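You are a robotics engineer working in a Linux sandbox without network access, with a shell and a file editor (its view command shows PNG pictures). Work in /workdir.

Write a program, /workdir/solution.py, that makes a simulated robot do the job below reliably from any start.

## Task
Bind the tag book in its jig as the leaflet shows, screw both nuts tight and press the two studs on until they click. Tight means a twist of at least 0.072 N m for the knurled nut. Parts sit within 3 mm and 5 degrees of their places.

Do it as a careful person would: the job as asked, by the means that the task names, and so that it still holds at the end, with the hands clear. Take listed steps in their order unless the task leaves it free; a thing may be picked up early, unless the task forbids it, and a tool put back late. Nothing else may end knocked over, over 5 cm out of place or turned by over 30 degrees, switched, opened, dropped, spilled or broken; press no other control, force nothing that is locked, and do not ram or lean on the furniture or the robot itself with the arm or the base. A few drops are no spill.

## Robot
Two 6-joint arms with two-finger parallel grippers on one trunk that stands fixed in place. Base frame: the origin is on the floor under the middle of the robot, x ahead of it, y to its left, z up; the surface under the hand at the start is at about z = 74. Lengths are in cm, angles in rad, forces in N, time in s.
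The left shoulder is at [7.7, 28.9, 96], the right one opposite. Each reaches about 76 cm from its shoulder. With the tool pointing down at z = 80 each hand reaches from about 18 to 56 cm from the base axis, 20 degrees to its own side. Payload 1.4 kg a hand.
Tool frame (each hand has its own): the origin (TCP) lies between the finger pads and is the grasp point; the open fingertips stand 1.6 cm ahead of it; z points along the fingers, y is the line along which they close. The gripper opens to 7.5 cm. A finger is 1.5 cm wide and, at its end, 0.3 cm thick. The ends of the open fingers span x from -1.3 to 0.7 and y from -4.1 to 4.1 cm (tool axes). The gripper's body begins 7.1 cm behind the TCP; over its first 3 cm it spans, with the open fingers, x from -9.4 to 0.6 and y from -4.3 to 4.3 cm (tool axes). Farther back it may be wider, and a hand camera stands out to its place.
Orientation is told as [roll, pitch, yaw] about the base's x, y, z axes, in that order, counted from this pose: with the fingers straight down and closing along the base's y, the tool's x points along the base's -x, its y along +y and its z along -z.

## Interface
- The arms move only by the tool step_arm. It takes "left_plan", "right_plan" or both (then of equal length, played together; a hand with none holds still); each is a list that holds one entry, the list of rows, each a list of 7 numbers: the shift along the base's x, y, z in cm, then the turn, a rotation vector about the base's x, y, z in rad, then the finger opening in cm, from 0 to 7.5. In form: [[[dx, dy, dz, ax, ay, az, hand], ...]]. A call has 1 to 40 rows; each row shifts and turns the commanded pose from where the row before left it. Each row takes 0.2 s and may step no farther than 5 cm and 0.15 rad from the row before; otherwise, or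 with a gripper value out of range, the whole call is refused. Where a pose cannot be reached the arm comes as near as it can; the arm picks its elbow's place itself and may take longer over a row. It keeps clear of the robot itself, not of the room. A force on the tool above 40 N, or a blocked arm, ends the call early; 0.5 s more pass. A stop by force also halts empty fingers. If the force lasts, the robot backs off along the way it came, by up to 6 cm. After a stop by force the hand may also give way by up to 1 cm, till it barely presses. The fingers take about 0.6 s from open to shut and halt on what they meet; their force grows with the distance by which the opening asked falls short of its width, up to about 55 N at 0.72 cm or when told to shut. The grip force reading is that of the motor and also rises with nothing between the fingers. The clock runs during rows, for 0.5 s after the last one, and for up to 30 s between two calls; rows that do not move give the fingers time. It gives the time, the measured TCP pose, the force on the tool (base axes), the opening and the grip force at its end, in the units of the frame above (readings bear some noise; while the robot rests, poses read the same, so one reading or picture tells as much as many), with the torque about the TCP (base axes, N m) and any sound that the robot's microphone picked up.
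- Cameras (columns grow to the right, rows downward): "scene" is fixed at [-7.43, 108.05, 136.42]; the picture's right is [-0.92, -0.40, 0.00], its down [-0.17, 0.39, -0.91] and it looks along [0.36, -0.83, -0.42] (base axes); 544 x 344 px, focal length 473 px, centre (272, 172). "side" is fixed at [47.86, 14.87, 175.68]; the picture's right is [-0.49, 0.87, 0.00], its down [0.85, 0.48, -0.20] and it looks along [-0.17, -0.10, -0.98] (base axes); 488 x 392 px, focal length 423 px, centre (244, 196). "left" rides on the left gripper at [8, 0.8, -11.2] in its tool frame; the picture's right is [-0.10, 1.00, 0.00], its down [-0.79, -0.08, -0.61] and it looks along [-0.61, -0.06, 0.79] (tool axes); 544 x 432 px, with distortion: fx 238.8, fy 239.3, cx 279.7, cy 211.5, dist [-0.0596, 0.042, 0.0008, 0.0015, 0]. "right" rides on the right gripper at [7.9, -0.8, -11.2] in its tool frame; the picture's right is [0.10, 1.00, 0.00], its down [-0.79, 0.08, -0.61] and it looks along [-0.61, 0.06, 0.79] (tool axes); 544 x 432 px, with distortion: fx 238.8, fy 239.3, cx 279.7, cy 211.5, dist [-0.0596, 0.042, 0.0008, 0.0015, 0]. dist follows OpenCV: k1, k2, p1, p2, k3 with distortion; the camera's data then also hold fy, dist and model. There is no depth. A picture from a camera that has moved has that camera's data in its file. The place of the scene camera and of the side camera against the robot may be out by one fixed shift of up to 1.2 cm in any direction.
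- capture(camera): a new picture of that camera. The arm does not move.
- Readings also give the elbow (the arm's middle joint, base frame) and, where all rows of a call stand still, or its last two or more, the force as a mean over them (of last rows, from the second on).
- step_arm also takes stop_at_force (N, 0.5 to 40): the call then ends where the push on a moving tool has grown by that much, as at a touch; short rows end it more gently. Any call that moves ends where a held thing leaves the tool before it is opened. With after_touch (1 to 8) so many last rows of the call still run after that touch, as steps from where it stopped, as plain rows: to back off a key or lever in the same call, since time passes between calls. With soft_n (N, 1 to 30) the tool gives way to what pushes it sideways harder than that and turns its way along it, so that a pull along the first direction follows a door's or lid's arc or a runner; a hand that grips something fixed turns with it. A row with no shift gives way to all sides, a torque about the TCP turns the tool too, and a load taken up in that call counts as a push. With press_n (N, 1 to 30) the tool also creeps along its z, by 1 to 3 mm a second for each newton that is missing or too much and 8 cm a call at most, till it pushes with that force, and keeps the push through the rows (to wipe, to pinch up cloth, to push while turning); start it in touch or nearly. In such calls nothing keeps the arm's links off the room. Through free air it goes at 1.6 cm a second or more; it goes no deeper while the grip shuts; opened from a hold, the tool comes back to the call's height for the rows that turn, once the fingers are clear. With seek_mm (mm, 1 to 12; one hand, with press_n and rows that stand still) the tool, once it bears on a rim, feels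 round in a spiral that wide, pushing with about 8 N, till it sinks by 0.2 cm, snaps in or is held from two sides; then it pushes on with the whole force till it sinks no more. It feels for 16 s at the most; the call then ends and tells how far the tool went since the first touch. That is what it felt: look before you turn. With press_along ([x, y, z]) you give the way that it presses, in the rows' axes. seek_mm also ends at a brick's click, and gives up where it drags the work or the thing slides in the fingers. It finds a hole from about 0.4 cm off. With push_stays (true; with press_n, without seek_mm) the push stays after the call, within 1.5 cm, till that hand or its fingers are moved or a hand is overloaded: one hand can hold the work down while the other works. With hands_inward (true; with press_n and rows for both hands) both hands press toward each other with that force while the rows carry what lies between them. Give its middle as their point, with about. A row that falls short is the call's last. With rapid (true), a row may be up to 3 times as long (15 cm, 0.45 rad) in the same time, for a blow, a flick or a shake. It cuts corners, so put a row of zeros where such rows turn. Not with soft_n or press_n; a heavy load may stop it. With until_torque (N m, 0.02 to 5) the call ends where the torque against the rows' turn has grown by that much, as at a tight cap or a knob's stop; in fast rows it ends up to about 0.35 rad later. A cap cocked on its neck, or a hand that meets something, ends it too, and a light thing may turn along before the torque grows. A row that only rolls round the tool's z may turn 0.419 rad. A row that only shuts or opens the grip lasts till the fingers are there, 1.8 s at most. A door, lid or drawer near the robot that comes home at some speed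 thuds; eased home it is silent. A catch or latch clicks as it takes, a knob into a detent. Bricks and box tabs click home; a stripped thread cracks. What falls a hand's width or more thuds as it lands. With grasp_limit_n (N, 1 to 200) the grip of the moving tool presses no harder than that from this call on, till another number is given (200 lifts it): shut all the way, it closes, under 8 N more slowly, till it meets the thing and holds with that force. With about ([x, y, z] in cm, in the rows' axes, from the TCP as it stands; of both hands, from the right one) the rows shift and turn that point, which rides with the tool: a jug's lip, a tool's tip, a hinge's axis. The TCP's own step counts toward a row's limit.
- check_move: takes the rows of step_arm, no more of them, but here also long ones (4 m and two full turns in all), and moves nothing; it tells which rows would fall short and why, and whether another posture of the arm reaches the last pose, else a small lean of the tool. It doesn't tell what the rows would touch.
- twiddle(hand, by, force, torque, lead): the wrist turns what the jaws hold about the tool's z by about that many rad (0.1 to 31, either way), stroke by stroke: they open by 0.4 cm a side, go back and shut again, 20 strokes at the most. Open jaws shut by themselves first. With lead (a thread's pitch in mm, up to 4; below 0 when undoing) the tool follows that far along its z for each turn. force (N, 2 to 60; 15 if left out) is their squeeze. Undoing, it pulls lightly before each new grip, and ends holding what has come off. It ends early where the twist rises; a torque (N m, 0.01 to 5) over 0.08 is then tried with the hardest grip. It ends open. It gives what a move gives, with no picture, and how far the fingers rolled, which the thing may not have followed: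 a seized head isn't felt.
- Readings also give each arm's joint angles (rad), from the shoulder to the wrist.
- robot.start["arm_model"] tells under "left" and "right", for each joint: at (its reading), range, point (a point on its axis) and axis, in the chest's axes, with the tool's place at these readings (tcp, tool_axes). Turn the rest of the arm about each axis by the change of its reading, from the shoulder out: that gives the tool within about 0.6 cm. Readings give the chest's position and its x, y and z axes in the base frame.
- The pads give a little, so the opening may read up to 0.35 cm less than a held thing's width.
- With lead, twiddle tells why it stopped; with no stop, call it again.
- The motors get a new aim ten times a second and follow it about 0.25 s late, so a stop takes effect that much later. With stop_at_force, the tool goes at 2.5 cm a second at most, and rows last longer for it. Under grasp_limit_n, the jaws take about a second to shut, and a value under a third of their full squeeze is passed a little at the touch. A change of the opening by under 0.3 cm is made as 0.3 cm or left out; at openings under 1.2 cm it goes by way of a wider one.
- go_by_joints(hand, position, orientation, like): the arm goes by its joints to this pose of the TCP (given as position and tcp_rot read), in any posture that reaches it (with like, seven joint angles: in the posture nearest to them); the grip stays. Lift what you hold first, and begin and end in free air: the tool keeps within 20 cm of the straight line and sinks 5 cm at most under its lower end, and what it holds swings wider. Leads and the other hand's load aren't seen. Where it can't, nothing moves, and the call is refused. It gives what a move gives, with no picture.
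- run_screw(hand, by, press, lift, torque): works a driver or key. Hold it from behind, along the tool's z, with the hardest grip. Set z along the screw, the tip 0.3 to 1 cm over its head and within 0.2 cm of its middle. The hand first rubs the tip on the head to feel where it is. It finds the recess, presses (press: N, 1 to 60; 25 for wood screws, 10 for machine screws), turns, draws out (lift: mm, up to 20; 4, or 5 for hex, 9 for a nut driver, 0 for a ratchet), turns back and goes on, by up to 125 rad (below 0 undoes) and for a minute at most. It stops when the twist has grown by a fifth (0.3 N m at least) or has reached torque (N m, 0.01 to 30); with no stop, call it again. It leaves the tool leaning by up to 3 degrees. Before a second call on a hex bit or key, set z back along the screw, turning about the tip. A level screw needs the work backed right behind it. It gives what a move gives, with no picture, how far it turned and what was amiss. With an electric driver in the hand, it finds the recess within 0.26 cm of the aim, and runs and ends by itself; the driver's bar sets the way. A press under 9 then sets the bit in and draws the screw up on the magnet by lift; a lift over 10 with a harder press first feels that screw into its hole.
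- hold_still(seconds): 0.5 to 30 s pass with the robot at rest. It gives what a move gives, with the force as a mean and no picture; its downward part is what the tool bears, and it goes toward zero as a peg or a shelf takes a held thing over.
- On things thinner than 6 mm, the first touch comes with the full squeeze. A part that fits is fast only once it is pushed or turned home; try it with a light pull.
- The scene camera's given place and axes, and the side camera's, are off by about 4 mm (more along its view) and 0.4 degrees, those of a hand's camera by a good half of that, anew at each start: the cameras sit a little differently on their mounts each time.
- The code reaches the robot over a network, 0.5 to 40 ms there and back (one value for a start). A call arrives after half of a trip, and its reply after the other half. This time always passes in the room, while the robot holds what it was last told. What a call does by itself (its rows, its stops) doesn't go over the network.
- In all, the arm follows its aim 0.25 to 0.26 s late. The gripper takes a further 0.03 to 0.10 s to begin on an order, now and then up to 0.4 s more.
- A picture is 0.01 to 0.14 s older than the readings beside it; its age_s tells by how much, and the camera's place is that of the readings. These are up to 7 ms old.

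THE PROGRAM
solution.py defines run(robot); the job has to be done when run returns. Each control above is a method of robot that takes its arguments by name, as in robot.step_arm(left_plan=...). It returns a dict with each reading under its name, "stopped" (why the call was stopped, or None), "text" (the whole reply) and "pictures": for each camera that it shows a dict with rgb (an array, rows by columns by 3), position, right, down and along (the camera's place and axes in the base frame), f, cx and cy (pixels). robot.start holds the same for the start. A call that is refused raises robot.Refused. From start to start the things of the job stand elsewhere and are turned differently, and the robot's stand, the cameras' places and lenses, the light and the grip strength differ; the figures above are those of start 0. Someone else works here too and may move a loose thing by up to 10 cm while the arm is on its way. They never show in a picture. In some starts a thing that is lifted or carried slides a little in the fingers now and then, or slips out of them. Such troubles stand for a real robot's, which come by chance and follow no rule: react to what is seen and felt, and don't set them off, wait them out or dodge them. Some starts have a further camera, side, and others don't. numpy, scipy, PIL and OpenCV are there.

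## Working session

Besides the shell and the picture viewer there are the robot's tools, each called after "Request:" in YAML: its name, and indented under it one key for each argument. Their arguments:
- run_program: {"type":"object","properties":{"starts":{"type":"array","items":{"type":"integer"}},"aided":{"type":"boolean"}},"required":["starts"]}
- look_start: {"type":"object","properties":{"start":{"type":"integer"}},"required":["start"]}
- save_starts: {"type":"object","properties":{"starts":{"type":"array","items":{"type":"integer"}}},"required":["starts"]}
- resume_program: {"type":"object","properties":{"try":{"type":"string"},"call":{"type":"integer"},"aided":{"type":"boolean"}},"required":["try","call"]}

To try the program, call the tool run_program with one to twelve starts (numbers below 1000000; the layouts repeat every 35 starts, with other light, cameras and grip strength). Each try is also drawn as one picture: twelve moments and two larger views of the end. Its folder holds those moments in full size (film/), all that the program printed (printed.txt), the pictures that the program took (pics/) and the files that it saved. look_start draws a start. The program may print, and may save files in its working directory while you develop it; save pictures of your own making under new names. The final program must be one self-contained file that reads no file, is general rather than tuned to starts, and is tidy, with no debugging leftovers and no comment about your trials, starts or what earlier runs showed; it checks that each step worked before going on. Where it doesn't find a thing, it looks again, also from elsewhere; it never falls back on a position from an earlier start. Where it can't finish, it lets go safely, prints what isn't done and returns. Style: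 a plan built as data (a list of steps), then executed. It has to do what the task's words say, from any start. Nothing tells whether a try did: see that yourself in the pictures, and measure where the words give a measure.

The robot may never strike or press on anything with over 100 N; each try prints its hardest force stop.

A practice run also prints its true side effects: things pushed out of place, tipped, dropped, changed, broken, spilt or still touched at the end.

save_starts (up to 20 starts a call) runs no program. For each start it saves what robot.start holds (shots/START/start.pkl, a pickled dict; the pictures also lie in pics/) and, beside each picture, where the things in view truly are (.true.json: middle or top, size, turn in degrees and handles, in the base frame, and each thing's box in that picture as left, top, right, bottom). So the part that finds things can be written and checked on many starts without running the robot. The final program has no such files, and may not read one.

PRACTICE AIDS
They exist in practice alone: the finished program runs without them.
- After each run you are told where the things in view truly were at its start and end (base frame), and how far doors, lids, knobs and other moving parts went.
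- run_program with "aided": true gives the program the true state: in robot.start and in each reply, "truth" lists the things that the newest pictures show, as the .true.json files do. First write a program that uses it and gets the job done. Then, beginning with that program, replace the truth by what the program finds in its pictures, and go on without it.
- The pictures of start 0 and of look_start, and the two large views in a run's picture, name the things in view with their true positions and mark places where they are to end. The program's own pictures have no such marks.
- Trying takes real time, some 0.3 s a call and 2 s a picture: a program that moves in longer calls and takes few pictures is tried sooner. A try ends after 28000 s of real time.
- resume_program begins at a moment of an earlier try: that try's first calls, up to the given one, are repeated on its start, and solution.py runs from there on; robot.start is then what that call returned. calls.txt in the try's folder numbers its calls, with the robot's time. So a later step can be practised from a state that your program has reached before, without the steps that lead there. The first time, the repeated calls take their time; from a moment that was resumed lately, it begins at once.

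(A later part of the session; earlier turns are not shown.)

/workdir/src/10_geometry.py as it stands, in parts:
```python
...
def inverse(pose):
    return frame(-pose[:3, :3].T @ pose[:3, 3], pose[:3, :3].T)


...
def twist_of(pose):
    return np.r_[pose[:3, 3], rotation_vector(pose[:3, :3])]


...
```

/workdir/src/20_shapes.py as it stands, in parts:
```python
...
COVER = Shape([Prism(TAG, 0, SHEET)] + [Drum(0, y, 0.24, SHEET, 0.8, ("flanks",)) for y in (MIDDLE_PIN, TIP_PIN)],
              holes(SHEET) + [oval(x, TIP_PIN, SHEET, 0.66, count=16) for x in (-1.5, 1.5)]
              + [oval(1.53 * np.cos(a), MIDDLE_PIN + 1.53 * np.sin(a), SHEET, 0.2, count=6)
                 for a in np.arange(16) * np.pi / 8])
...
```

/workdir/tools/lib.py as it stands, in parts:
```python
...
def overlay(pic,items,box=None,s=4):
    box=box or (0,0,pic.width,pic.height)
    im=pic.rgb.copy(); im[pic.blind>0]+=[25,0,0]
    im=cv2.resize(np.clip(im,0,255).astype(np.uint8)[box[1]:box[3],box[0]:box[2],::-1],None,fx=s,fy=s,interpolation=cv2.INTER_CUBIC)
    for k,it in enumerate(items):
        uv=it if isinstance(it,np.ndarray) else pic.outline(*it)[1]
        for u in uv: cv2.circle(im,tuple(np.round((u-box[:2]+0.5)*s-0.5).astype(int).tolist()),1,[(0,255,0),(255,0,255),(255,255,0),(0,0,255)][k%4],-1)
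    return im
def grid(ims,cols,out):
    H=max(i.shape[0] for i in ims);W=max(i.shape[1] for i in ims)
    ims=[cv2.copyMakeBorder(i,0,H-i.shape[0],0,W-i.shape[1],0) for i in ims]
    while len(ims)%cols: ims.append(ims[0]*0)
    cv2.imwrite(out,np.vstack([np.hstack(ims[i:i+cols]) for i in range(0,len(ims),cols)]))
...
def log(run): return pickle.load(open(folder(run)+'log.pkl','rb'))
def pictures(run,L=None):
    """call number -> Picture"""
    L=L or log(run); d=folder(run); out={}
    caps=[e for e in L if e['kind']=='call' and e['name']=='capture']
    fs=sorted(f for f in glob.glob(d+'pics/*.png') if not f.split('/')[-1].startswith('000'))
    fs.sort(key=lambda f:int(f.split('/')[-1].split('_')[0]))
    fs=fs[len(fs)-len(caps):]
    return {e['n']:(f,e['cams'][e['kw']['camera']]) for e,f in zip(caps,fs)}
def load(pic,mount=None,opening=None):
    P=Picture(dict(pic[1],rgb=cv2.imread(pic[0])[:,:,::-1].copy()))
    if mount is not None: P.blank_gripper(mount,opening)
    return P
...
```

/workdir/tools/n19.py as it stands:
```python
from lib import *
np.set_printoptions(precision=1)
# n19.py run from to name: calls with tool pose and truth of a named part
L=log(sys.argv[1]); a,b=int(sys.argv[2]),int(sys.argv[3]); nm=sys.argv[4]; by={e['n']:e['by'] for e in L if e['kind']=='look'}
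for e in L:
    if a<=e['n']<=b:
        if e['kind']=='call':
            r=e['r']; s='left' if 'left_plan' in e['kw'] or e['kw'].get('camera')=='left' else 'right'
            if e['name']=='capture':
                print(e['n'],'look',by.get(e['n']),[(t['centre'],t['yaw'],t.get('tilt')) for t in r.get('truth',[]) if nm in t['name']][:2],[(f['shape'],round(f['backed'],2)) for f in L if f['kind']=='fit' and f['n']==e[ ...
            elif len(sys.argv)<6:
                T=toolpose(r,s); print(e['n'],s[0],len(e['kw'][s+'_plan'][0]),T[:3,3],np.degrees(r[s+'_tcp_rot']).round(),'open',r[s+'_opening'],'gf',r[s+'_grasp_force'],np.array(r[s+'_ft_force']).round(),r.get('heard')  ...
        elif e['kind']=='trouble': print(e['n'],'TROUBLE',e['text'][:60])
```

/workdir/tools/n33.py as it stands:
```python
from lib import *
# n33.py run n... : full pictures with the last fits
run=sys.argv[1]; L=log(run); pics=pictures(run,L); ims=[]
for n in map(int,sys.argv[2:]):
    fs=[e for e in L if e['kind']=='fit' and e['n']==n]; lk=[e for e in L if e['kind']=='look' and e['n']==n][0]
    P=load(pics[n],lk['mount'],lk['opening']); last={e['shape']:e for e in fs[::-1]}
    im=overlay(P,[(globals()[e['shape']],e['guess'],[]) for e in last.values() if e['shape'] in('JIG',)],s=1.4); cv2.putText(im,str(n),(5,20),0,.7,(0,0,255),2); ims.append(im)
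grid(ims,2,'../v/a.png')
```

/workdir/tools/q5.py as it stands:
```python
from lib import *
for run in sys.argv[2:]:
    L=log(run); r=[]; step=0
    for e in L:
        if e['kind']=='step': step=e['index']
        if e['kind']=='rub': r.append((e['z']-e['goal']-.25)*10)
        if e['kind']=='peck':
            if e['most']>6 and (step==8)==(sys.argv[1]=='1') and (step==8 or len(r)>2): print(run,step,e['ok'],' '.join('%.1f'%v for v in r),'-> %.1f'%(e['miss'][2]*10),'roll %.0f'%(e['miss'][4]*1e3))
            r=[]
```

Request:
run_program:
  starts: [204,195,190,38]
  aided: true

```text
start 204: the program ran to its end; ended at 2650 s after 1501 calls; force stops 0; side effects: book teal is still touched; picture: runs/038_start204/film.png
truly, at the start (base frame, cm): spacer bar middle [55.9, 27.9, 75.0], turned -87.0 degrees; pink page middle [57.3, 16.8, 76.0], turned -83.0 degrees; spacer bar middle [46.3, -39.3, 75.0], turned -98.0 degrees; cream page middle [47.7, -28.2, 76.0], turned -97.0 degrees; spacer bar middle [46.8, 26.8, 75.0], turned -81.0 degrees; gold page middle [48.2, 15.7, 76.0], turned -83.0 degrees; spacer bar middle [55.5, -40.4, 75.0], turned -92.0 degrees; teal front cover middle [56.9, -29.3, 75.9], turned -97.0 degrees; knurled nut middle [63.6, 14.5, 75.3], turned -83.0 degrees; knurled nut middle [63.2, -27.1, 75.3], turned -97.0 degrees; red rose stud middle [63.5, 21.1, 75.6], turned -83.0 degrees; blue jewel stud middle [62.9, -33.6, 75.3], turned -97.0 degrees; cover tray middle [53.4, -32.9, 74.7], turned -97.0 degrees; page tray middle [53.8, 20.4, 74.7], turned -83.0 degrees; back cover middle [57.0, -4.0, 78.2], turned -90.0 degrees; binding jig middle [57.0, -4.0, 74.8], turned -90.0 degrees
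truly, at the end (base frame, cm): spacer bar middle [57.0, 1.4, 79.4], turned 91.0 degrees; pink page middle [57.1, -3.9, 77.1], turned -89.0 degrees; spacer bar middle [57.0, 1.4, 78.3], turned 91.0 degrees; cream page middle [57.1, -3.9, 78.2], turned -89.0 degrees; spacer bar middle [57.0, 1.4, 77.3], turned -89.0 degrees; gold page middle [57.0, -3.9, 79.3], turned -89.0 degrees; spacer bar middle [57.0, 1.4, 76.2], turned 91.0 degrees; teal front cover middle [57.0, -4.2, 81.5], turned -89.0 degrees; knurled nut middle [63.6, 14.5, 75.3], turned -83.0 degrees; knurled nut middle [63.2, -27.1, 75.3], turned -97.0 degrees; red rose stud middle [63.5, 21.1, 75.6], turned -83.0 degrees; blue jewel stud middle [62.9, -33.6, 75.3], turned -97.0 degrees; back cover middle [57.0, -3.9, 78.3], turned -90.0 degrees; binding jig middle [57.0, -4.0, 74.8], turned -90.0 degrees; page tray middle [53.8, 20.4, 74.7], turned -83.0 degrees; tag book leaflet middle [80.7, -1.6, 87.3], turned -92.0 degrees
While trying to thread the front cover: the front cover does not go on
While trying to thread the front cover: the front cover sticks on the posts
While trying to thread the front cover: the front cover sticks on the posts
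While trying to thread the front cover: the front cover does not go on
['thread the front cover'] 1501  [rows[first:first + 40]]}, **options))
              ~~~~~~~~~~~~~~~~~~~^^^^^^^^^^^^^^^^^^^^^^^^^^^^^^^^^^^^^^^^^^^^^^^^^^^^^^^^^^^^^^
  File "solution.py", line 1649, in call
    if s.n > MOST: raise RuntimeError('too long')
                   ^^^^^^^^^^^^^^^^^^^^^^^^^^^^^^
RuntimeError: too long

11709 s

start 195: the program ran to its end; ended at 1519 s after 880 calls; force stops 0; side effects: none; picture: runs/038_start195/film.png
truly, at the start (base frame, cm): spacer bar middle [56.0, 31.7, 75.0], turned -94.0 degrees; pink page middle [56.0, 20.5, 76.0], turned -90.0 degrees; spacer bar middle [46.8, -39.7, 75.0], turned -91.0 degrees; cream page middle [46.8, -28.5, 76.0], turned -90.0 degrees; spacer bar middle [46.8, 31.7, 75.0], turned -88.0 degrees; gold page middle [46.8, 20.5, 76.0], turned -90.0 degrees; spacer bar middle [56.0, -39.7, 75.0], turned -85.0 degrees; teal front cover middle [56.0, -28.5, 75.9], turned -90.0 degrees; knurled nut middle [62.0, 17.5, 75.3], turned -90.0 degrees; knurled nut middle [62.0, -25.5, 75.3], turned -90.0 degrees; red rose stud middle [62.7, 24.0, 75.6], turned -90.0 degrees; blue jewel stud middle [62.5, -32.0, 75.3], turned -90.0 degrees; page tray middle [53.0, 24.5, 74.7], turned -90.0 degrees; cover tray middle [53.0, -32.5, 74.7], turned -90.0 degrees
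truly, at the end (base frame, cm): spacer bar middle [57.0, 1.3, 78.4], turned 90.0 degrees; pink page middle [57.0, -4.0, 77.1], turned -90.0 degrees; spacer bar middle [57.0, 1.3, 79.5], turned -89.0 degrees; cream page middle [57.0, -4.0, 78.2], turned -90.0 degrees; spacer bar middle [57.0, 1.3, 76.2], turned -90.0 degrees; gold page middle [57.1, -4.0, 79.3], turned -90.0 degrees; spacer bar middle [57.0, 1.3, 77.3], turned 90.0 degrees; teal front cover middle [57.1, -4.0, 80.3], turned -89.0 degrees; knurled nut middle [58.9, 1.3, 80.9], turned -131.0 degrees; knurled nut middle [55.1, 1.3, 80.9], turned -78.0 degrees; red rose stud middle [57.0, -3.6, 81.2], turned -132.0 degrees; blue jewel stud middle [57.1, -8.0, 80.9], turned -63.0 degrees; cover tray middle [53.0, -32.5, 74.7], turned -90.0 degrees; page tray middle [53.0, 24.5, 74.7], turned -90.0 degrees; back cover middle [57.0, -4.0, 78.2], turned -90.0 degrees; binding jig middle [57.0, -4.0, 74.8], turned -90.0 degrees
done 880
3886 s

start 190: the program ran to its end; ended at 1467 s after 825 calls; force stops 0; side effects: none; picture: runs/038_start190/film.png
truly, at the start (base frame, cm): spacer bar middle [49.4, 40.5, 75.0], turned -83.0 degrees; pink page middle [51.6, 29.5, 76.0], turned -79.0 degrees; spacer bar middle [41.8, -30.5, 75.0], turned -89.0 degrees; cream page middle [41.4, -19.3, 76.0], turned -88.0 degrees; spacer bar middle [40.4, 38.7, 75.0], turned -77.0 degrees; gold page middle [42.6, 27.7, 76.0], turned -79.0 degrees; spacer bar middle [51.0, -30.2, 75.0], turned -83.0 degrees; teal front cover middle [50.6, -19.0, 75.9], turned -88.0 degrees; knurled nut middle [58.1, 27.8, 75.3], turned -79.0 degrees; knurled nut middle [56.6, -15.8, 75.3], turned -88.0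 degrees; red rose stud middle [57.5, 34.3, 75.6], turned -79.0 degrees; blue jewel stud middle [57.2, -22.3, 75.3], turned -88.0 degrees; back cover middle [52.0, 6.0, 78.2], turned -90.0 degrees; binding jig middle [52.0, 6.0, 74.8], turned -90.0 degrees; page tray middle [47.9, 32.9, 74.7], turned -79.0 degrees; cover tray middle [47.8, -23.1, 74.7], turned -88.0 degrees
truly, at the end (base frame, cm): spacer bar middle [52.1, 11.3, 79.5], turned -90.0 degrees; pink page middle [52.1, 6.0, 77.1], turned -90.0 degrees; spacer bar middle [52.0, 11.3, 76.2], turned -90.0 degrees; cream page middle [52.1, 6.0, 78.2], turned -90.0 degrees; spacer bar middle [52.1, 11.3, 78.4], turned -90.0 degrees; gold page middle [52.1, 6.0, 79.3], turned -90.0 degrees; spacer bar middle [52.0, 11.3, 77.3], turned -90.0 degrees; teal front cover middle [52.1, 6.0, 80.3], turned -90.0 degrees; knurled nut middle [53.9, 11.3, 80.9], turned -94.0 degrees; knurled nut middle [50.1, 11.3, 80.9], turned -46.0 degrees; red rose stud middle [52.1, 6.4, 81.2], turned -111.0 degrees; blue jewel stud middle [52.1, 2.0, 80.9], turned -45.0 degrees; cover tray middle [47.8, -23.1, 74.7], turned -88.0 degrees; page tray middle [47.9, 32.9, 74.7], turned -79.0 degrees
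While trying to thread the cream page: the left arm stopped: stopped in row 6 (left hand): the held thing left the tool; the commanded pose is now the measured one
While trying to thread the gold page: the left arm stopped: stopped in row 7 (left hand): the held thing left the tool; the commanded pose is now the measured one
done 825
3441 s

start 38: the program ran to its end; ended at 1553 s after 881 calls; force stops 0; side effects: none; picture: runs/038_start38/film.png
truly, at the start (base frame, cm): spacer bar middle [56.1, 32.2, 75.0], turned -88.0 degrees; pink page middle [57.3, 21.0, 76.0], turned -84.0 degrees; spacer bar middle [46.8, -39.7, 75.0], turned -91.0 degrees; cream page middle [46.8, -28.5, 76.0], turned -90.0 degrees; spacer bar middle [47.0, 31.2, 75.0], turned -82.0 degrees; gold page middle [48.2, 20.1, 76.0], turned -84.0 degrees; spacer bar middle [56.0, -39.7, 75.0], turned -85.0 degrees; teal front cover middle [56.0, -28.5, 75.9], turned -90.0 degrees; knurled nut middle [63.6, 18.7, 75.3], turned -84.0 degrees; knurled nut middle [62.0, -25.5, 75.3], turned -90.0 degrees; red rose stud middle [63.6, 25.3, 75.6], turned -84.0 degrees; blue jewel stud middle [62.5, -32.0, 75.3], turned -90.0 degrees; page tray middle [53.9, 24.7, 74.7], turned -84.0 degrees; cover tray middle [53.0, -32.5, 74.7], turned -90.0 degrees
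truly, at the end (base frame, cm): spacer bar middle [56.9, 1.4, 77.3], turned 91.0 degrees; pink page middle [57.0, -3.9, 77.1], turned -89.0 degrees; spacer bar middle [56.9, 1.4, 79.5], turned -89.0 degrees; cream page middle [57.0, -3.9, 78.2], turned -89.0 degrees; spacer bar middle [57.0, 1.4, 78.4], turned -89.0 degrees; gold page middle [57.1, -3.9, 79.3], turned -89.0 degrees; spacer bar middle [56.9, 1.4, 76.2], turned 91.0 degrees; teal front cover middle [57.0, -3.9, 80.3], turned -89.0 degrees; knurled nut middle [55.0, 1.4, 80.9], turned -139.0 degrees; knurled nut middle [58.8, 1.4, 80.9], turned -95.0 degrees; red rose stud middle [57.0, -3.6, 81.2], turned -128.0 degrees; blue jewel stud middle [57.1, -7.9, 80.9], turned -64.0 degrees; cover tray middle [53.0, -32.5, 74.7], turned -90.0 degrees; page tray middle [53.9, 24.7, 74.7], turned -84.0 degrees; back cover middle [57.0, -3.9, 78.2], turned -90.0 degrees; binding jig middle [56.9, -3.9, 74.8], turned -90.0 degrees
done 881
4130 s
```

```bash
cd /workdir/tools && python3 sm.py 038 | cut -c1-1500; python3 - <<'E'
from lib import *
for r in ('204','195','190','38'):
    L=log('038:'+r); v=np.array([e['lag'] for e in L if e['kind']=='lag']); print(r,np.abs(v).max(0))
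L=log('038:204'); w=L[0]['wall']; print([(e['n'],round(e['wall']-w)) for e in L if e['kind'] in('step','trouble')])
E
```

```text
190 |0@0 |1@28 0 s0 z0.7/0.96 |2@107 0 s0 z1.4/0.98 |3@136 0 s0 z0.8/0.94 |4@183 T215 0 s0 z1.8/0.84 |5@252 0 s2 z0.5/0.90 |6@286 T295 0 s0 z1.2/0.94 |7@323 !3 0 s1 z0.6/0.94 |8@364 0 s4 z0.7/0.97 |9@415 in-3.2 N6.09/0.26-0.12 z0.2/0.98 |10@557 in-3.7 N6.14/0.29-0.12 z0.5/0.94 |11@705 in-4.2 P18snap z0.7/0.78 |12@745 in-3.9 P18snap z1.9/0.97 |13@819 |14@825 | pics 128 wall 3441 cpu 48 capwall 153 t0 4459
195 |0@0 |1@26 1 s0 z0.3/0.90 |2@55 0 s3 z1.4/0.93 |3@85 1 s0 z-0.5/0.85 |4@133 0 s6 z1.8/0.96 |5@186 0 s2 z0.4/1.00 |6@219 0 s0 z1.6/0.91 |7@246 0 s2 z-0.0/0.75 |8@302 0 s0 z1.9/0.90 |9@352 ^0.3 in-3.8 N6.14/0.28-0.15 z0.2/0.97 |10@556 in-4.4 N6.20/0.23-0.12 z0.1/0.92 |11@753 ^0.4 in-4.4 P21snap z1.3/0.88 |12@835 in-4.7 P18snap z1.9/0.93 |13@874 |14@880 | pics 124 wall 3886 cpu 51 capwall 143 t0 4460
204 |0@0 |1@26 0 s0 z0.5/0.96 |2@60 0 s5 z0.8/0.91 |3@159 0 s0 z-0.2/0.91 |4@222 !3 !3 !3 1 s1 z1.4/0.95 |5@303 0 s0 z0.8/1.00 |6@334 0 s0 z1.7/1.00 |7@384 0 s0 z0.5/0.90 |8@465 0 s!12 !3 !3 !3 !3 !3 !3 !3 !3 !3 !3 !3 !3 !3 T655 2 s!12 0 s!12 0 s!12 1 s!12 !3 1 s!12 T860 !3 !3 !3 !3 2 s!12 !3 !3 3 s!12 1 s!12 3 s!12 0 s!12 T1164 !3 !3 !3 2 s!12 !3 !3 !3 !3 !3 !3 !3 !3 !3 !3 !3 !3 !3 T1464 ERROR | pics 203 wall 11709 cpu 82 capwall 230 t0 4460
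38 |0@0 |1@26 0 s1 z0.3/0.88 |2@88 0 s0 z2.2/0.95 |3@120 0 s0 z0.0/0.94 |4@170 0 s0 z1.2/0.98 |5@219 0 s1 z1.1/0.96 |6@251 0 s0 z1.8/0.91 |7@277 0 s0 z0.3/0.93 |8@326 0 s3 z1.4/0.92 |9@374 ^0.9 in-4.6 N6.30/0.29-0.17 z-0.2/0.95 |10@613 in-4.7 N6.26/0.25-0.12 z-0.2/0.95 |11@769 in-3.9 P21snap z0.5/0.88 |12@836 in-4.9 P18snap z1.1/0.84 |13@875 |14@881 | pics 127 wall 4130 cpu 46 capwall 162 t0 4456
204 [0.009 0.042 0.052 0.048 0.021 0.02 ]
195 [0.01  0.041 0.043 0.027 0.021 0.017]
190 [0.015 0.041 0.048 0.028 0.022 0.018]
38 [0.011 0.035 0.023 0.023 0.018 0.016]
[(0, 0), (26, 98), (60, 192), (159, 461), (222, 642), (303, 915), (334, 1013), (384, 1211), (465, 1547), (655, 3579), (860, 6489), (1164, 9294), (1464, 11623)]
```

```bash
cd /workdir/tools && python3 ev.py 038:204 465 700 | cut -c1-130 | head -64; python3 n19.py 038:204 465 700 teal x | cut -c1-150 | head -30; python3 q5.py 1 038:204; python3 n33.py 038:204 $(python3 - <<'E'
from lib import *
L=log('038:204'); n=[e['n'] for e in L if e['kind']=='look' and e['by']=='line_up' and e['n']>465]; print(n[1],n[3])
E
)
```

```text
  465 inspect JIG 0.90/146  [57.2, 1.97, 75.53] [0, 1, 1, -3, -7, 1]
  465 inspect SPACER 0.90/52  [57.24, 1.94, 79.29] [1, 0, 1, -12, 7, -3]
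  465 inspect SPACER 0.90/52  [57.24, 1.94, 79.32] [1, 0, -2, -12, 8, -4]
  465 inspect SPACER 0.90/52  [57.23, 1.94, 79.36] [1, 0, -5, -14, 10, -4]
  465 CONFIRM spacer bar [  0.9   0.4   0.5 -12.1   6.7  -3.1] [0.9, 0.9]
== 465 thread the front cover
  468 fit_loose front cover 0.91/203 1.00 [57.7, -23.6, 75.35] [1, 3, 0, 2, -8, -5]
  477 take_hold COVER 0.85/168  [57.69, -23.6, 75.3] [0, 0, 0, -2, -1, -1]
  480 check_load COVER 0.84/125  [57.7, -23.6, 83.68] [0, 0, 2, 33, 2, -7]
  482 check_load COVER 0.84/107  [57.29, 1.99, 84.06] [0, 0, 2, 29, 3, -7]
  482 line_up JIG 0.93/65  [57.18, 1.92, 75.53] [0, -1, 0, 3, -1, 2]
  484 check_load COVER 0.84/106  [57.06, 1.86, 81.8] [0, 0, 1, 16, 2, -1]
  484 line_up JIG 0.89/63  [57.16, 1.93, 75.42] [0, 0, -1, 1, 4, -1]
  494 PECK front cover True calls 10 rubs 0 [ -2.3   3.5  -4.4  40.9 -25.6   8.9]
  511 PECK front cover False calls 17 rubs 12 [ -0.7   1.    2.4  54.5 -13.9   4.6]
  514 check_load COVER 0.82/101  [56.83, 1.72, 84.15] [0, 0, 1, -2, 5, 6]
  514 line_up JIG 0.94/68  [57.2, 1.96, 75.61] [0, 0, 2, 1, 0, 2]
  516 check_load COVER 0.88/108  [56.97, 1.99, 81.92] [0, 0, 1, 8, 4, -1]
  516 line_up JIG 0.88/61  [57.27, 1.82, 75.1] [1, -1, -5, -2, -3, -1]
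  518 check_load COVER 0.85/104  [56.98, 1.88, 81.13] [0, 0, 1, 7, -6, 7]
  518 line_up JIG 0.90/63  [57.23, 1.78, 75.06] [0, 0, 0, 0, -5, -2]
  532 PECK front cover False calls 14 rubs 3 [ 0.5  2.   0.9 30.8 -7.8 -0.2]
  534 check_load COVER 0.82/100  [57.18, 1.94, 81.18] [0, 0, 1, 5, -6, 3]
  534 line_up JIG 0.86/60  [57.31, 1.79, 75.2] [1, 0, 1, 1, -7, 1]
  540 PECK front cover False calls 6 rubs 3 [-1.5  3.9 -1.3 43.1 12.8 -1.1]
  542 check_load COVER 0.83/103  [56.97, 2.12, 81.16] [0, 0, 0, 6, -3, 2]
  542 line_up JIG 0.86/68  [57.14, 2.0, 75.16] [-2, 2, 0, 2, -2, 4]
  549 PECK front cover False calls 7 rubs 3 [ 0.5  1.1 -0.5 56.  11.9 -2.8]
  551 check_load COVER 0.81/99  [57.15, 2.07, 81.34] [0, 0, 1, 2, 1, -5]
  551 line_up JIG 0.86/69  [57.24, 2.05, 75.19] [1, 1, 0, 4, -4, -2]
  555 PECK front cover False calls 4 rubs 3 [-0.2  1.5 -0.2 74.6 17.4  6.1]
  557 check_load COVER 0.84/103  [57.06, 2.22, 81.31] [0, 0, 0, 0, 7, -6]
  557 line_up JIG 0.87/59  [57.09, 2.14, 75.5] [-1, 1, 3, 1, 3, -1]
  559 check_load COVER 0.81/100  [57.02, 2.04, 81.55] [0, 0, 0, -1, 3, 2]
  559 line_up JIG 0.89/63  [57.28, 1.83, 75.2] [2, -3, -3, 0, -7, -3]
  569 PECK front cover False calls 10 rubs 3 [ -0.5   2.7   1.9 -16.3 -34.9   0.6]
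  571 check_load COVER 0.85/104  [57.16, 2.02, 81.48] [0, 0, 0, 3, -1, 3]
  571 line_up JIG 0.87/75  [57.31, 1.93, 75.2] [0, 1, 0, 3, -3, 1]
  579 PECK front cover False calls 8 rubs 3 [ -0.5   3.3   0.1 -15.4 -21.8   1.8]
  581 check_load COVER 0.85/105  [57.07, 2.02, 81.14] [0, 0, -1, -3, -3, 2]
  581 line_up JIG 0.87/75  [57.27, 1.98, 75.18] [0, 1, 0, 3, 1, 1]
  589 PECK front cover False calls 8 rubs 3 [  0.9   2.   -0.1 -21.6 -18.7  -0.3]
  591 check_load COVER 0.85/106  [57.16, 2.05, 81.51] [0, 0, 0, -2, 4, -7]
  591 line_up JIG 0.87/74  [57.31, 1.97, 75.2] [0, 0, 0, 2, -2, 0]
  597 PECK front cover False calls 6 rubs 3 [ -0.5  -0.1   0.3 -28.2 -15.   -4.4]
  599 check_load COVER 0.85/106  [57.13, 2.0, 81.39] [0, 0, 0, 1, 4, -1]
  599 line_up JIG 0.90/65  [57.34, 1.74, 75.15] [0, -2, 0, -1, -1, -2]
  609 PECK front cover False calls 10 rubs 3 [ -1.7   3.4   1.7 -32.4 -17.5   4.9]
  611 check_load COVER 0.85/106  [57.13, 2.11, 81.33] [0, 0, 0, -2, 5, -4]
  611 line_up JIG 0.88/76  [57.2, 2.05, 75.18] [-1, 3, 0, 2, -2, 3]
  617 PECK front cover False calls 6 rubs 3 [ -0.3   2.8   0.2 -34.3  -6.5  -1.2]
  619 check_load COVER 0.87/108  [57.13, 2.04, 81.13] [0, 0, -1, -1, 2, 2]
  619 line_up JIG 1.00/43  [57.29, 1.79, 75.18] [1, -3, 0, 0, 0, -3]
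  621 check_load COVER 0.88/109  [57.01, 1.84, 81.08] [0, 0, -1, -6, -4, 5]
  621 line_up JIG 0.85/61  [57.32, 1.9, 75.17] [0, 1, 0, 0, 1, 0]
  635 PECK front cover False calls 14 rubs 3 [ -0.5   2.7  -1.  -11.3 -18.5   1.2]
  637 check_load COVER 0.86/107  [57.18, 1.94, 81.38] [0, 0, 0, 2, 2, -5]
  637 line_up JIG 0.86/63  [57.36, 1.89, 75.18] [0, 0, 0, 1, 0, -1]
  645 PECK front cover False calls 8 rubs 3 [  1.2   2.7  -0.4 -14.5 -14.9   2.1]
  647 check_load COVER 0.90/112  [57.11, 1.89, 81.04] [0, 0, 0, -3, -4, 5]
  647 line_up JIG 0.85/62  [57.36, 1.88, 75.18] [0, 0, 0, 0, 1, 1]
  654 PECK front cover False calls 7 rubs 3 [  0.8   2.3  -0.9 -11.  -11.4   0.5]
  655 TROUBLE the front cover does not go on
  669 fit_loose front cover 0.94/202 1.00 [57.97, -23.89, 75.37] [3, -3, 1, 4, -12, 0]
465 look inspect [([56.9, -29.3, 75.9], -97.0, 0)] [('JIG', np.float64(0.9)), ('SPACER', np.float64(0.9)), ('SPACER', np.float64(0.9)), ('SPACER', np.
468 look approach [([56.9, -29.3, 75.9], -97.0, 0)] [('COVER', np.float64(0.91))]
477 look take_hold [([56.9, -29.3, 75.9], -97.0, 0)] [('COVER', np.float64(0.85))]
480 look pick [([56.8, -29.3, 83.9], -97.0, 0)] [('COVER', np.float64(0.84))]
482 look line_up [([57.1, -3.9, 83.9], -90.0, 3)] [('COVER', np.float64(0.84)), ('JIG', np.float64(0.93))]
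484 look line_up [([57.0, -4.1, 81.7], -89.0, 3)] [('COVER', np.float64(0.84)), ('JIG', np.float64(0.89))]
514 look line_up [([56.7, -4.2, 84.0], -90.0, 4)] [('COVER', np.float64(0.82)), ('JIG', np.float64(0.94))]
516 look line_up [([56.9, -4.0, 81.8], -90.0, 4)] [('COVER', np.float64(0.88)), ('JIG', np.float64(0.88))]
518 look line_up [([56.9, -4.1, 81.0], -90.0, 4)] [('COVER', np.float64(0.85)), ('JIG', np.float64(0.9))]
534 look line_up [([57.0, -4.1, 80.8], -90.0, 3)] [('COVER', np.float64(0.82)), ('JIG', np.float64(0.86))]
542 look line_up [([57.0, -4.0, 80.8], -91.0, 2)] [('COVER', np.float64(0.83)), ('JIG', np.float64(0.86))]
551 look line_up [([57.0, -4.0, 80.8], -90.0, 2)] [('COVER', np.float64(0.81)), ('JIG', np.float64(0.86))]
557 look line_up [([57.1, -4.0, 80.7], -90.0, 1)] [('COVER', np.float64(0.84)), ('JIG', np.float64(0.87))]
559 look line_up [([56.9, -4.0, 81.3], -90.0, 5)] [('COVER', np.float64(0.81)), ('JIG', np.float64(0.89))]
571 look line_up [([57.0, -4.0, 81.3], -90.0, 7)] [('COVER', np.float64(0.85)), ('JIG', np.float64(0.87))]
581 look line_up [([57.0, -4.0, 81.0], -90.0, 6)] [('COVER', np.float64(0.85)), ('JIG', np.float64(0.87))]
591 look line_up [([57.0, -4.0, 81.4], -90.0, 6)] [('COVER', np.float64(0.85)), ('JIG', np.float64(0.87))]
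599 look line_up [([56.9, -3.9, 81.3], -90.0, 7)] [('COVER', np.float64(0.85)), ('JIG', np.float64(0.9))]
611 look line_up [([57.1, -4.0, 81.2], -90.0, 7)] [('COVER', np.float64(0.85)), ('JIG', np.float64(0.88))]
619 look line_up [([57.0, -3.9, 81.1], -90.0, 7)] [('COVER', np.float64(0.87)), ('JIG', np.float64(1.0))]
621 look line_up [([56.9, -4.1, 80.9], -90.0, 5)] [('COVER', np.float64(0.88)), ('JIG', np.float64(0.85))]
637 look line_up [([57.0, -4.0, 81.2], -90.0, 6)] [('COVER', np.float64(0.86)), ('JIG', np.float64(0.86))]
647 look line_up [([56.9, -4.0, 80.9], -90.0, 6)] [('COVER', np.float64(0.9)), ('JIG', np.float64(0.85))]
655 TROUBLE the front cover does not go on
669 look approach [([57.1, -29.5, 75.9], -97.0, 0)] [('COVER', np.float64(0.94))]
675 look take_hold [([57.1, -29.5, 75.9], -97.0, 0)] [('COVER', np.float64(0.84))]
678 look pick [([56.9, -29.5, 84.1], -98.0, 0)] [('COVER', np.float64(0.84))]
680 look line_up [([57.0, -4.0, 84.0], -90.0, 3)] [('COVER', np.float64(0.87)), ('JIG', np.float64(0.94))]
682 look line_up [([57.0, -4.1, 81.7], -90.0, 3)] [('COVER', np.float64(0.82)), ('JIG', np.float64(0.86))]
038:204 8 False 3.0 1.6 1.3 1.6 1.6 1.4 1.4 1.2 1.2 0.7 1.3 0.4 -> 2.4 roll -14
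038:204 8 False 4.1 3.9 3.9 3.7 3.4 3.3 2.3 3.0 2.5 2.2 1.9 2.4 -> 3.4 roll 2
038:204 8 False 3.9 3.3 2.9 2.0 1.6 2.2 1.6 1.4 1.6 2.2 2.2 1.2 -> 3.2 roll -7
038:204 8 False 4.2 4.0 3.7 3.7 3.7 3.1 2.9 3.1 2.3 2.2 2.6 2.6 -> 3.4 roll 3
038:204 8 False 3.8 2.3 2.4 2.2 2.6 2.5 2.6 2.5 2.4 1.7 1.5 2.1 -> 2.7 roll 4
038:204 8 False 3.6 3.1 3.3 3.4 3.1 2.8 2.7 3.1 2.9 3.1 2.4 3.1 -> 4.0 roll 25
038:204 8 False 4.3 4.2 3.4 3.6 3.5 3.5 2.1 3.0 1.6 2.2 2.1 2.4 -> 3.4 roll -1
038:204 8 False 2.6 2.0 1.5 1.2 0.5 1.7 1.2 1.2 1.3 0.7 0.7 0.8 -> 2.1 roll 34
038:204 8 False 2.8 2.6 2.4 1.5 2.0 2.2 2.0 2.0 1.7 1.5 1.6 1.0 -> 2.1 roll 43
038:204 8 False 1.6 0.8 0.8 1.0 0.9 0.8 0.8 0.3 0.8 0.0 0.6 0.1 -> 1.7 roll 30
038:204 8 False 1.3 0.5 0.4 0.2 0.2 -0.0 -0.4 -0.4 -0.6 -0.3 -0.3 -0.1 -> 0.3 roll 27
038:204 8 False 4.8 3.8 4.0 4.3 4.4 4.2 4.1 2.7 3.1 3.9 3.7 3.7 -> 3.4 roll -5
```

View /workdir/v/a.png

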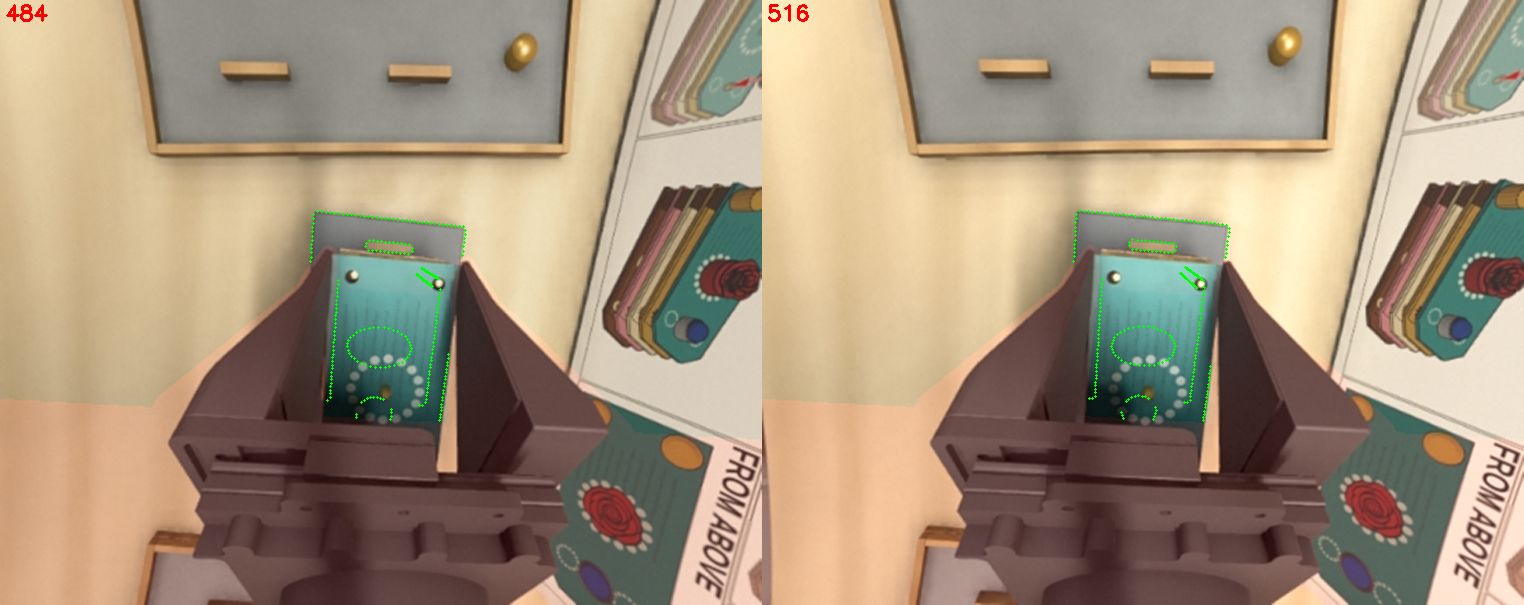

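```bash
cd /workdir/tools && cat > q8.py <<'E'
from lib import *
np.set_printoptions(precision=0)
# drift of the held estimate since take_hold
for run in sys.argv[1:]:
    L=log(run); out=[]; base=None
    for e in L:
        if e['kind']=='step' and out: print(run,' '.join(out)[:330]); out=[]
        if e['kind']=='fit' and e['by'][-1]=='take_hold' and e['shape'] in('PAGE','COVER','SPACER'): base=e['pose']; out.append('| '+e['shape'][:2]); k=0
        if e['kind']=='fit' and e['by'][-1]=='check_load' and e['shape'] in('PAGE','COVER','SPACER') and k<5:
            t=twist_of(inverse(base)@e['pose']); k+=1; out.append('(%.0f,%.1f,%.0f %.2f)'%(t[1]*10,t[2]*10,t[3]*1e3,e['backed']))
E
python3 q8.py 038:204 038:195 038:190; python3 - <<'E'
from lib import *
L=log('038:204'); pics=pictures('038:204',L)
es=[[e for e in L if e['kind']=='fit' and e['n']==n and e['shape']=='COVER'][0] for n in (477,480,484,557)]
ims=[]
for e in es:
    P=load(pics[e['n']],e['mount'],e['opening']); P.rgb=255*(P.rgb/255)**.6; ims.append(overlay(P,[(COVER,e['pose'])],(205,160,355,330),4))
grid(ims,2,'../v/a.png')
E
```

```text
038:204 | SP (0,0.7,-6 0.88) (-0,0.3,-6 0.92) (-0,0.7,-5 0.88)
038:204 | PA | PA | PA (-1,-0.0,0 0.69) (-1,-0.0,0 0.68) | PA (-0,0.2,1 0.95) | PA (0,-0.4,3 1.00) (-0,-0.1,4 1.00) (-0,-0.2,6 1.00) (-0,-0.5,-3 0.93) (0,0.2,11 0.96)
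038:204 | SP (0,-0.1,-38 0.84) | SP (-0,1.1,-14 0.86) (-0,1.3,-15 0.91) (-0,3.3,-25 0.89) (0,4.4,-29 0.83)
038:204 | PA (-0,0.1,14 1.00) (-0,0.1,16 1.00) (-0,-0.1,7 0.95) (-0,-0.0,9 0.98) (-0,0.0,15 1.00)
038:204 | SP (-0,-0.3,1 0.73) (0,0.2,0 0.86) (0,2.3,-18 0.92)
038:204 | PA (-0,-0.1,-2 0.87) | PA (-0,-0.4,1 1.00) (-0,0.1,5 0.86) (-0,0.2,3 0.84)
038:204 | SP (0,0.1,-25 0.83) | SP (0,-0.1,-7 0.87) (0,0.9,-7 0.84) (0,1.0,-8 0.93)
038:195 | SP (-0,-0.3,4 0.94) (-0,0.8,7 0.88) (-0,1.6,8 0.84)
038:195 | PA (-1,1.1,4 0.91) (-1,1.1,5 0.91) (-1,1.2,6 0.88)
038:195 | SP (0,0.2,-3 0.84) | SP (-0,1.0,12 0.89) (-0,2.7,19 0.81) (-0,2.4,23 0.75)
038:195 | PA (0,-0.1,2 0.83) | PA (-0,-0.1,-7 0.86) (-0,0.6,1 0.90) (-0,1.0,4 0.84)
038:195 | SP (-0,0.5,7 0.84) (-0,1.1,15 0.81) (-0,1.6,19 0.86)
038:195 | PA (-0,0.2,5 0.87) (-0,-0.0,2 0.88) (-0,0.3,5 0.83)
038:195 | SP (1,-0.5,2 0.98) | SP (-0,0.8,10 0.86) (-0,2.7,21 0.84) (0,2.5,25 0.86)
038:195 | CO (0,0.2,0 0.89) | CO (-0,0.1,3 0.84) (0,0.4,6 0.85) (0,-0.4,-3 0.78)
038:190 | SP (1,-0.3,-4 0.94) | SP (-0,0.5,-1 0.86) | SP | SP (-0,-0.5,8 1.00) (0,-0.4,9 1.00) (0,-0.4,8 0.99)
038:190 | PA (-1,0.2,0 0.87) (-1,0.1,-2 0.90) (-1,0.1,-2 0.91)
038:190 | SP (1,-0.1,-1 0.94) | SP (-0,-0.8,7 1.00) (-0,-0.9,7 0.98) (-0,-0.9,7 0.94)
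038:190 | PA (0,1.4,3 0.85) | PA | PA (-1,-0.1,-0 0.89) (-1,0.0,-2 0.90) (-1,-0.3,-5 0.90)
038:190 | SP (-0,1.8,5 0.92) (0,1.9,10 0.98) (0,1.9,15 1.00)
038:190 | PA | PA (-0,0.1,3 0.92) (-0,-0.2,37 0.86) (-0,-0.2,37 0.91)
038:190 | SP (-0,0.4,9 0.90) (0,0.5,10 0.99) (0,0.6,10 0.93) (0,0.6,11 0.94)
038:190 | CO (0,0.4,1 0.92) | CO (-0,0.0,0 0.97) (-0,0.0,0 0.98) (-0,-0.0,-0 0.99)
```

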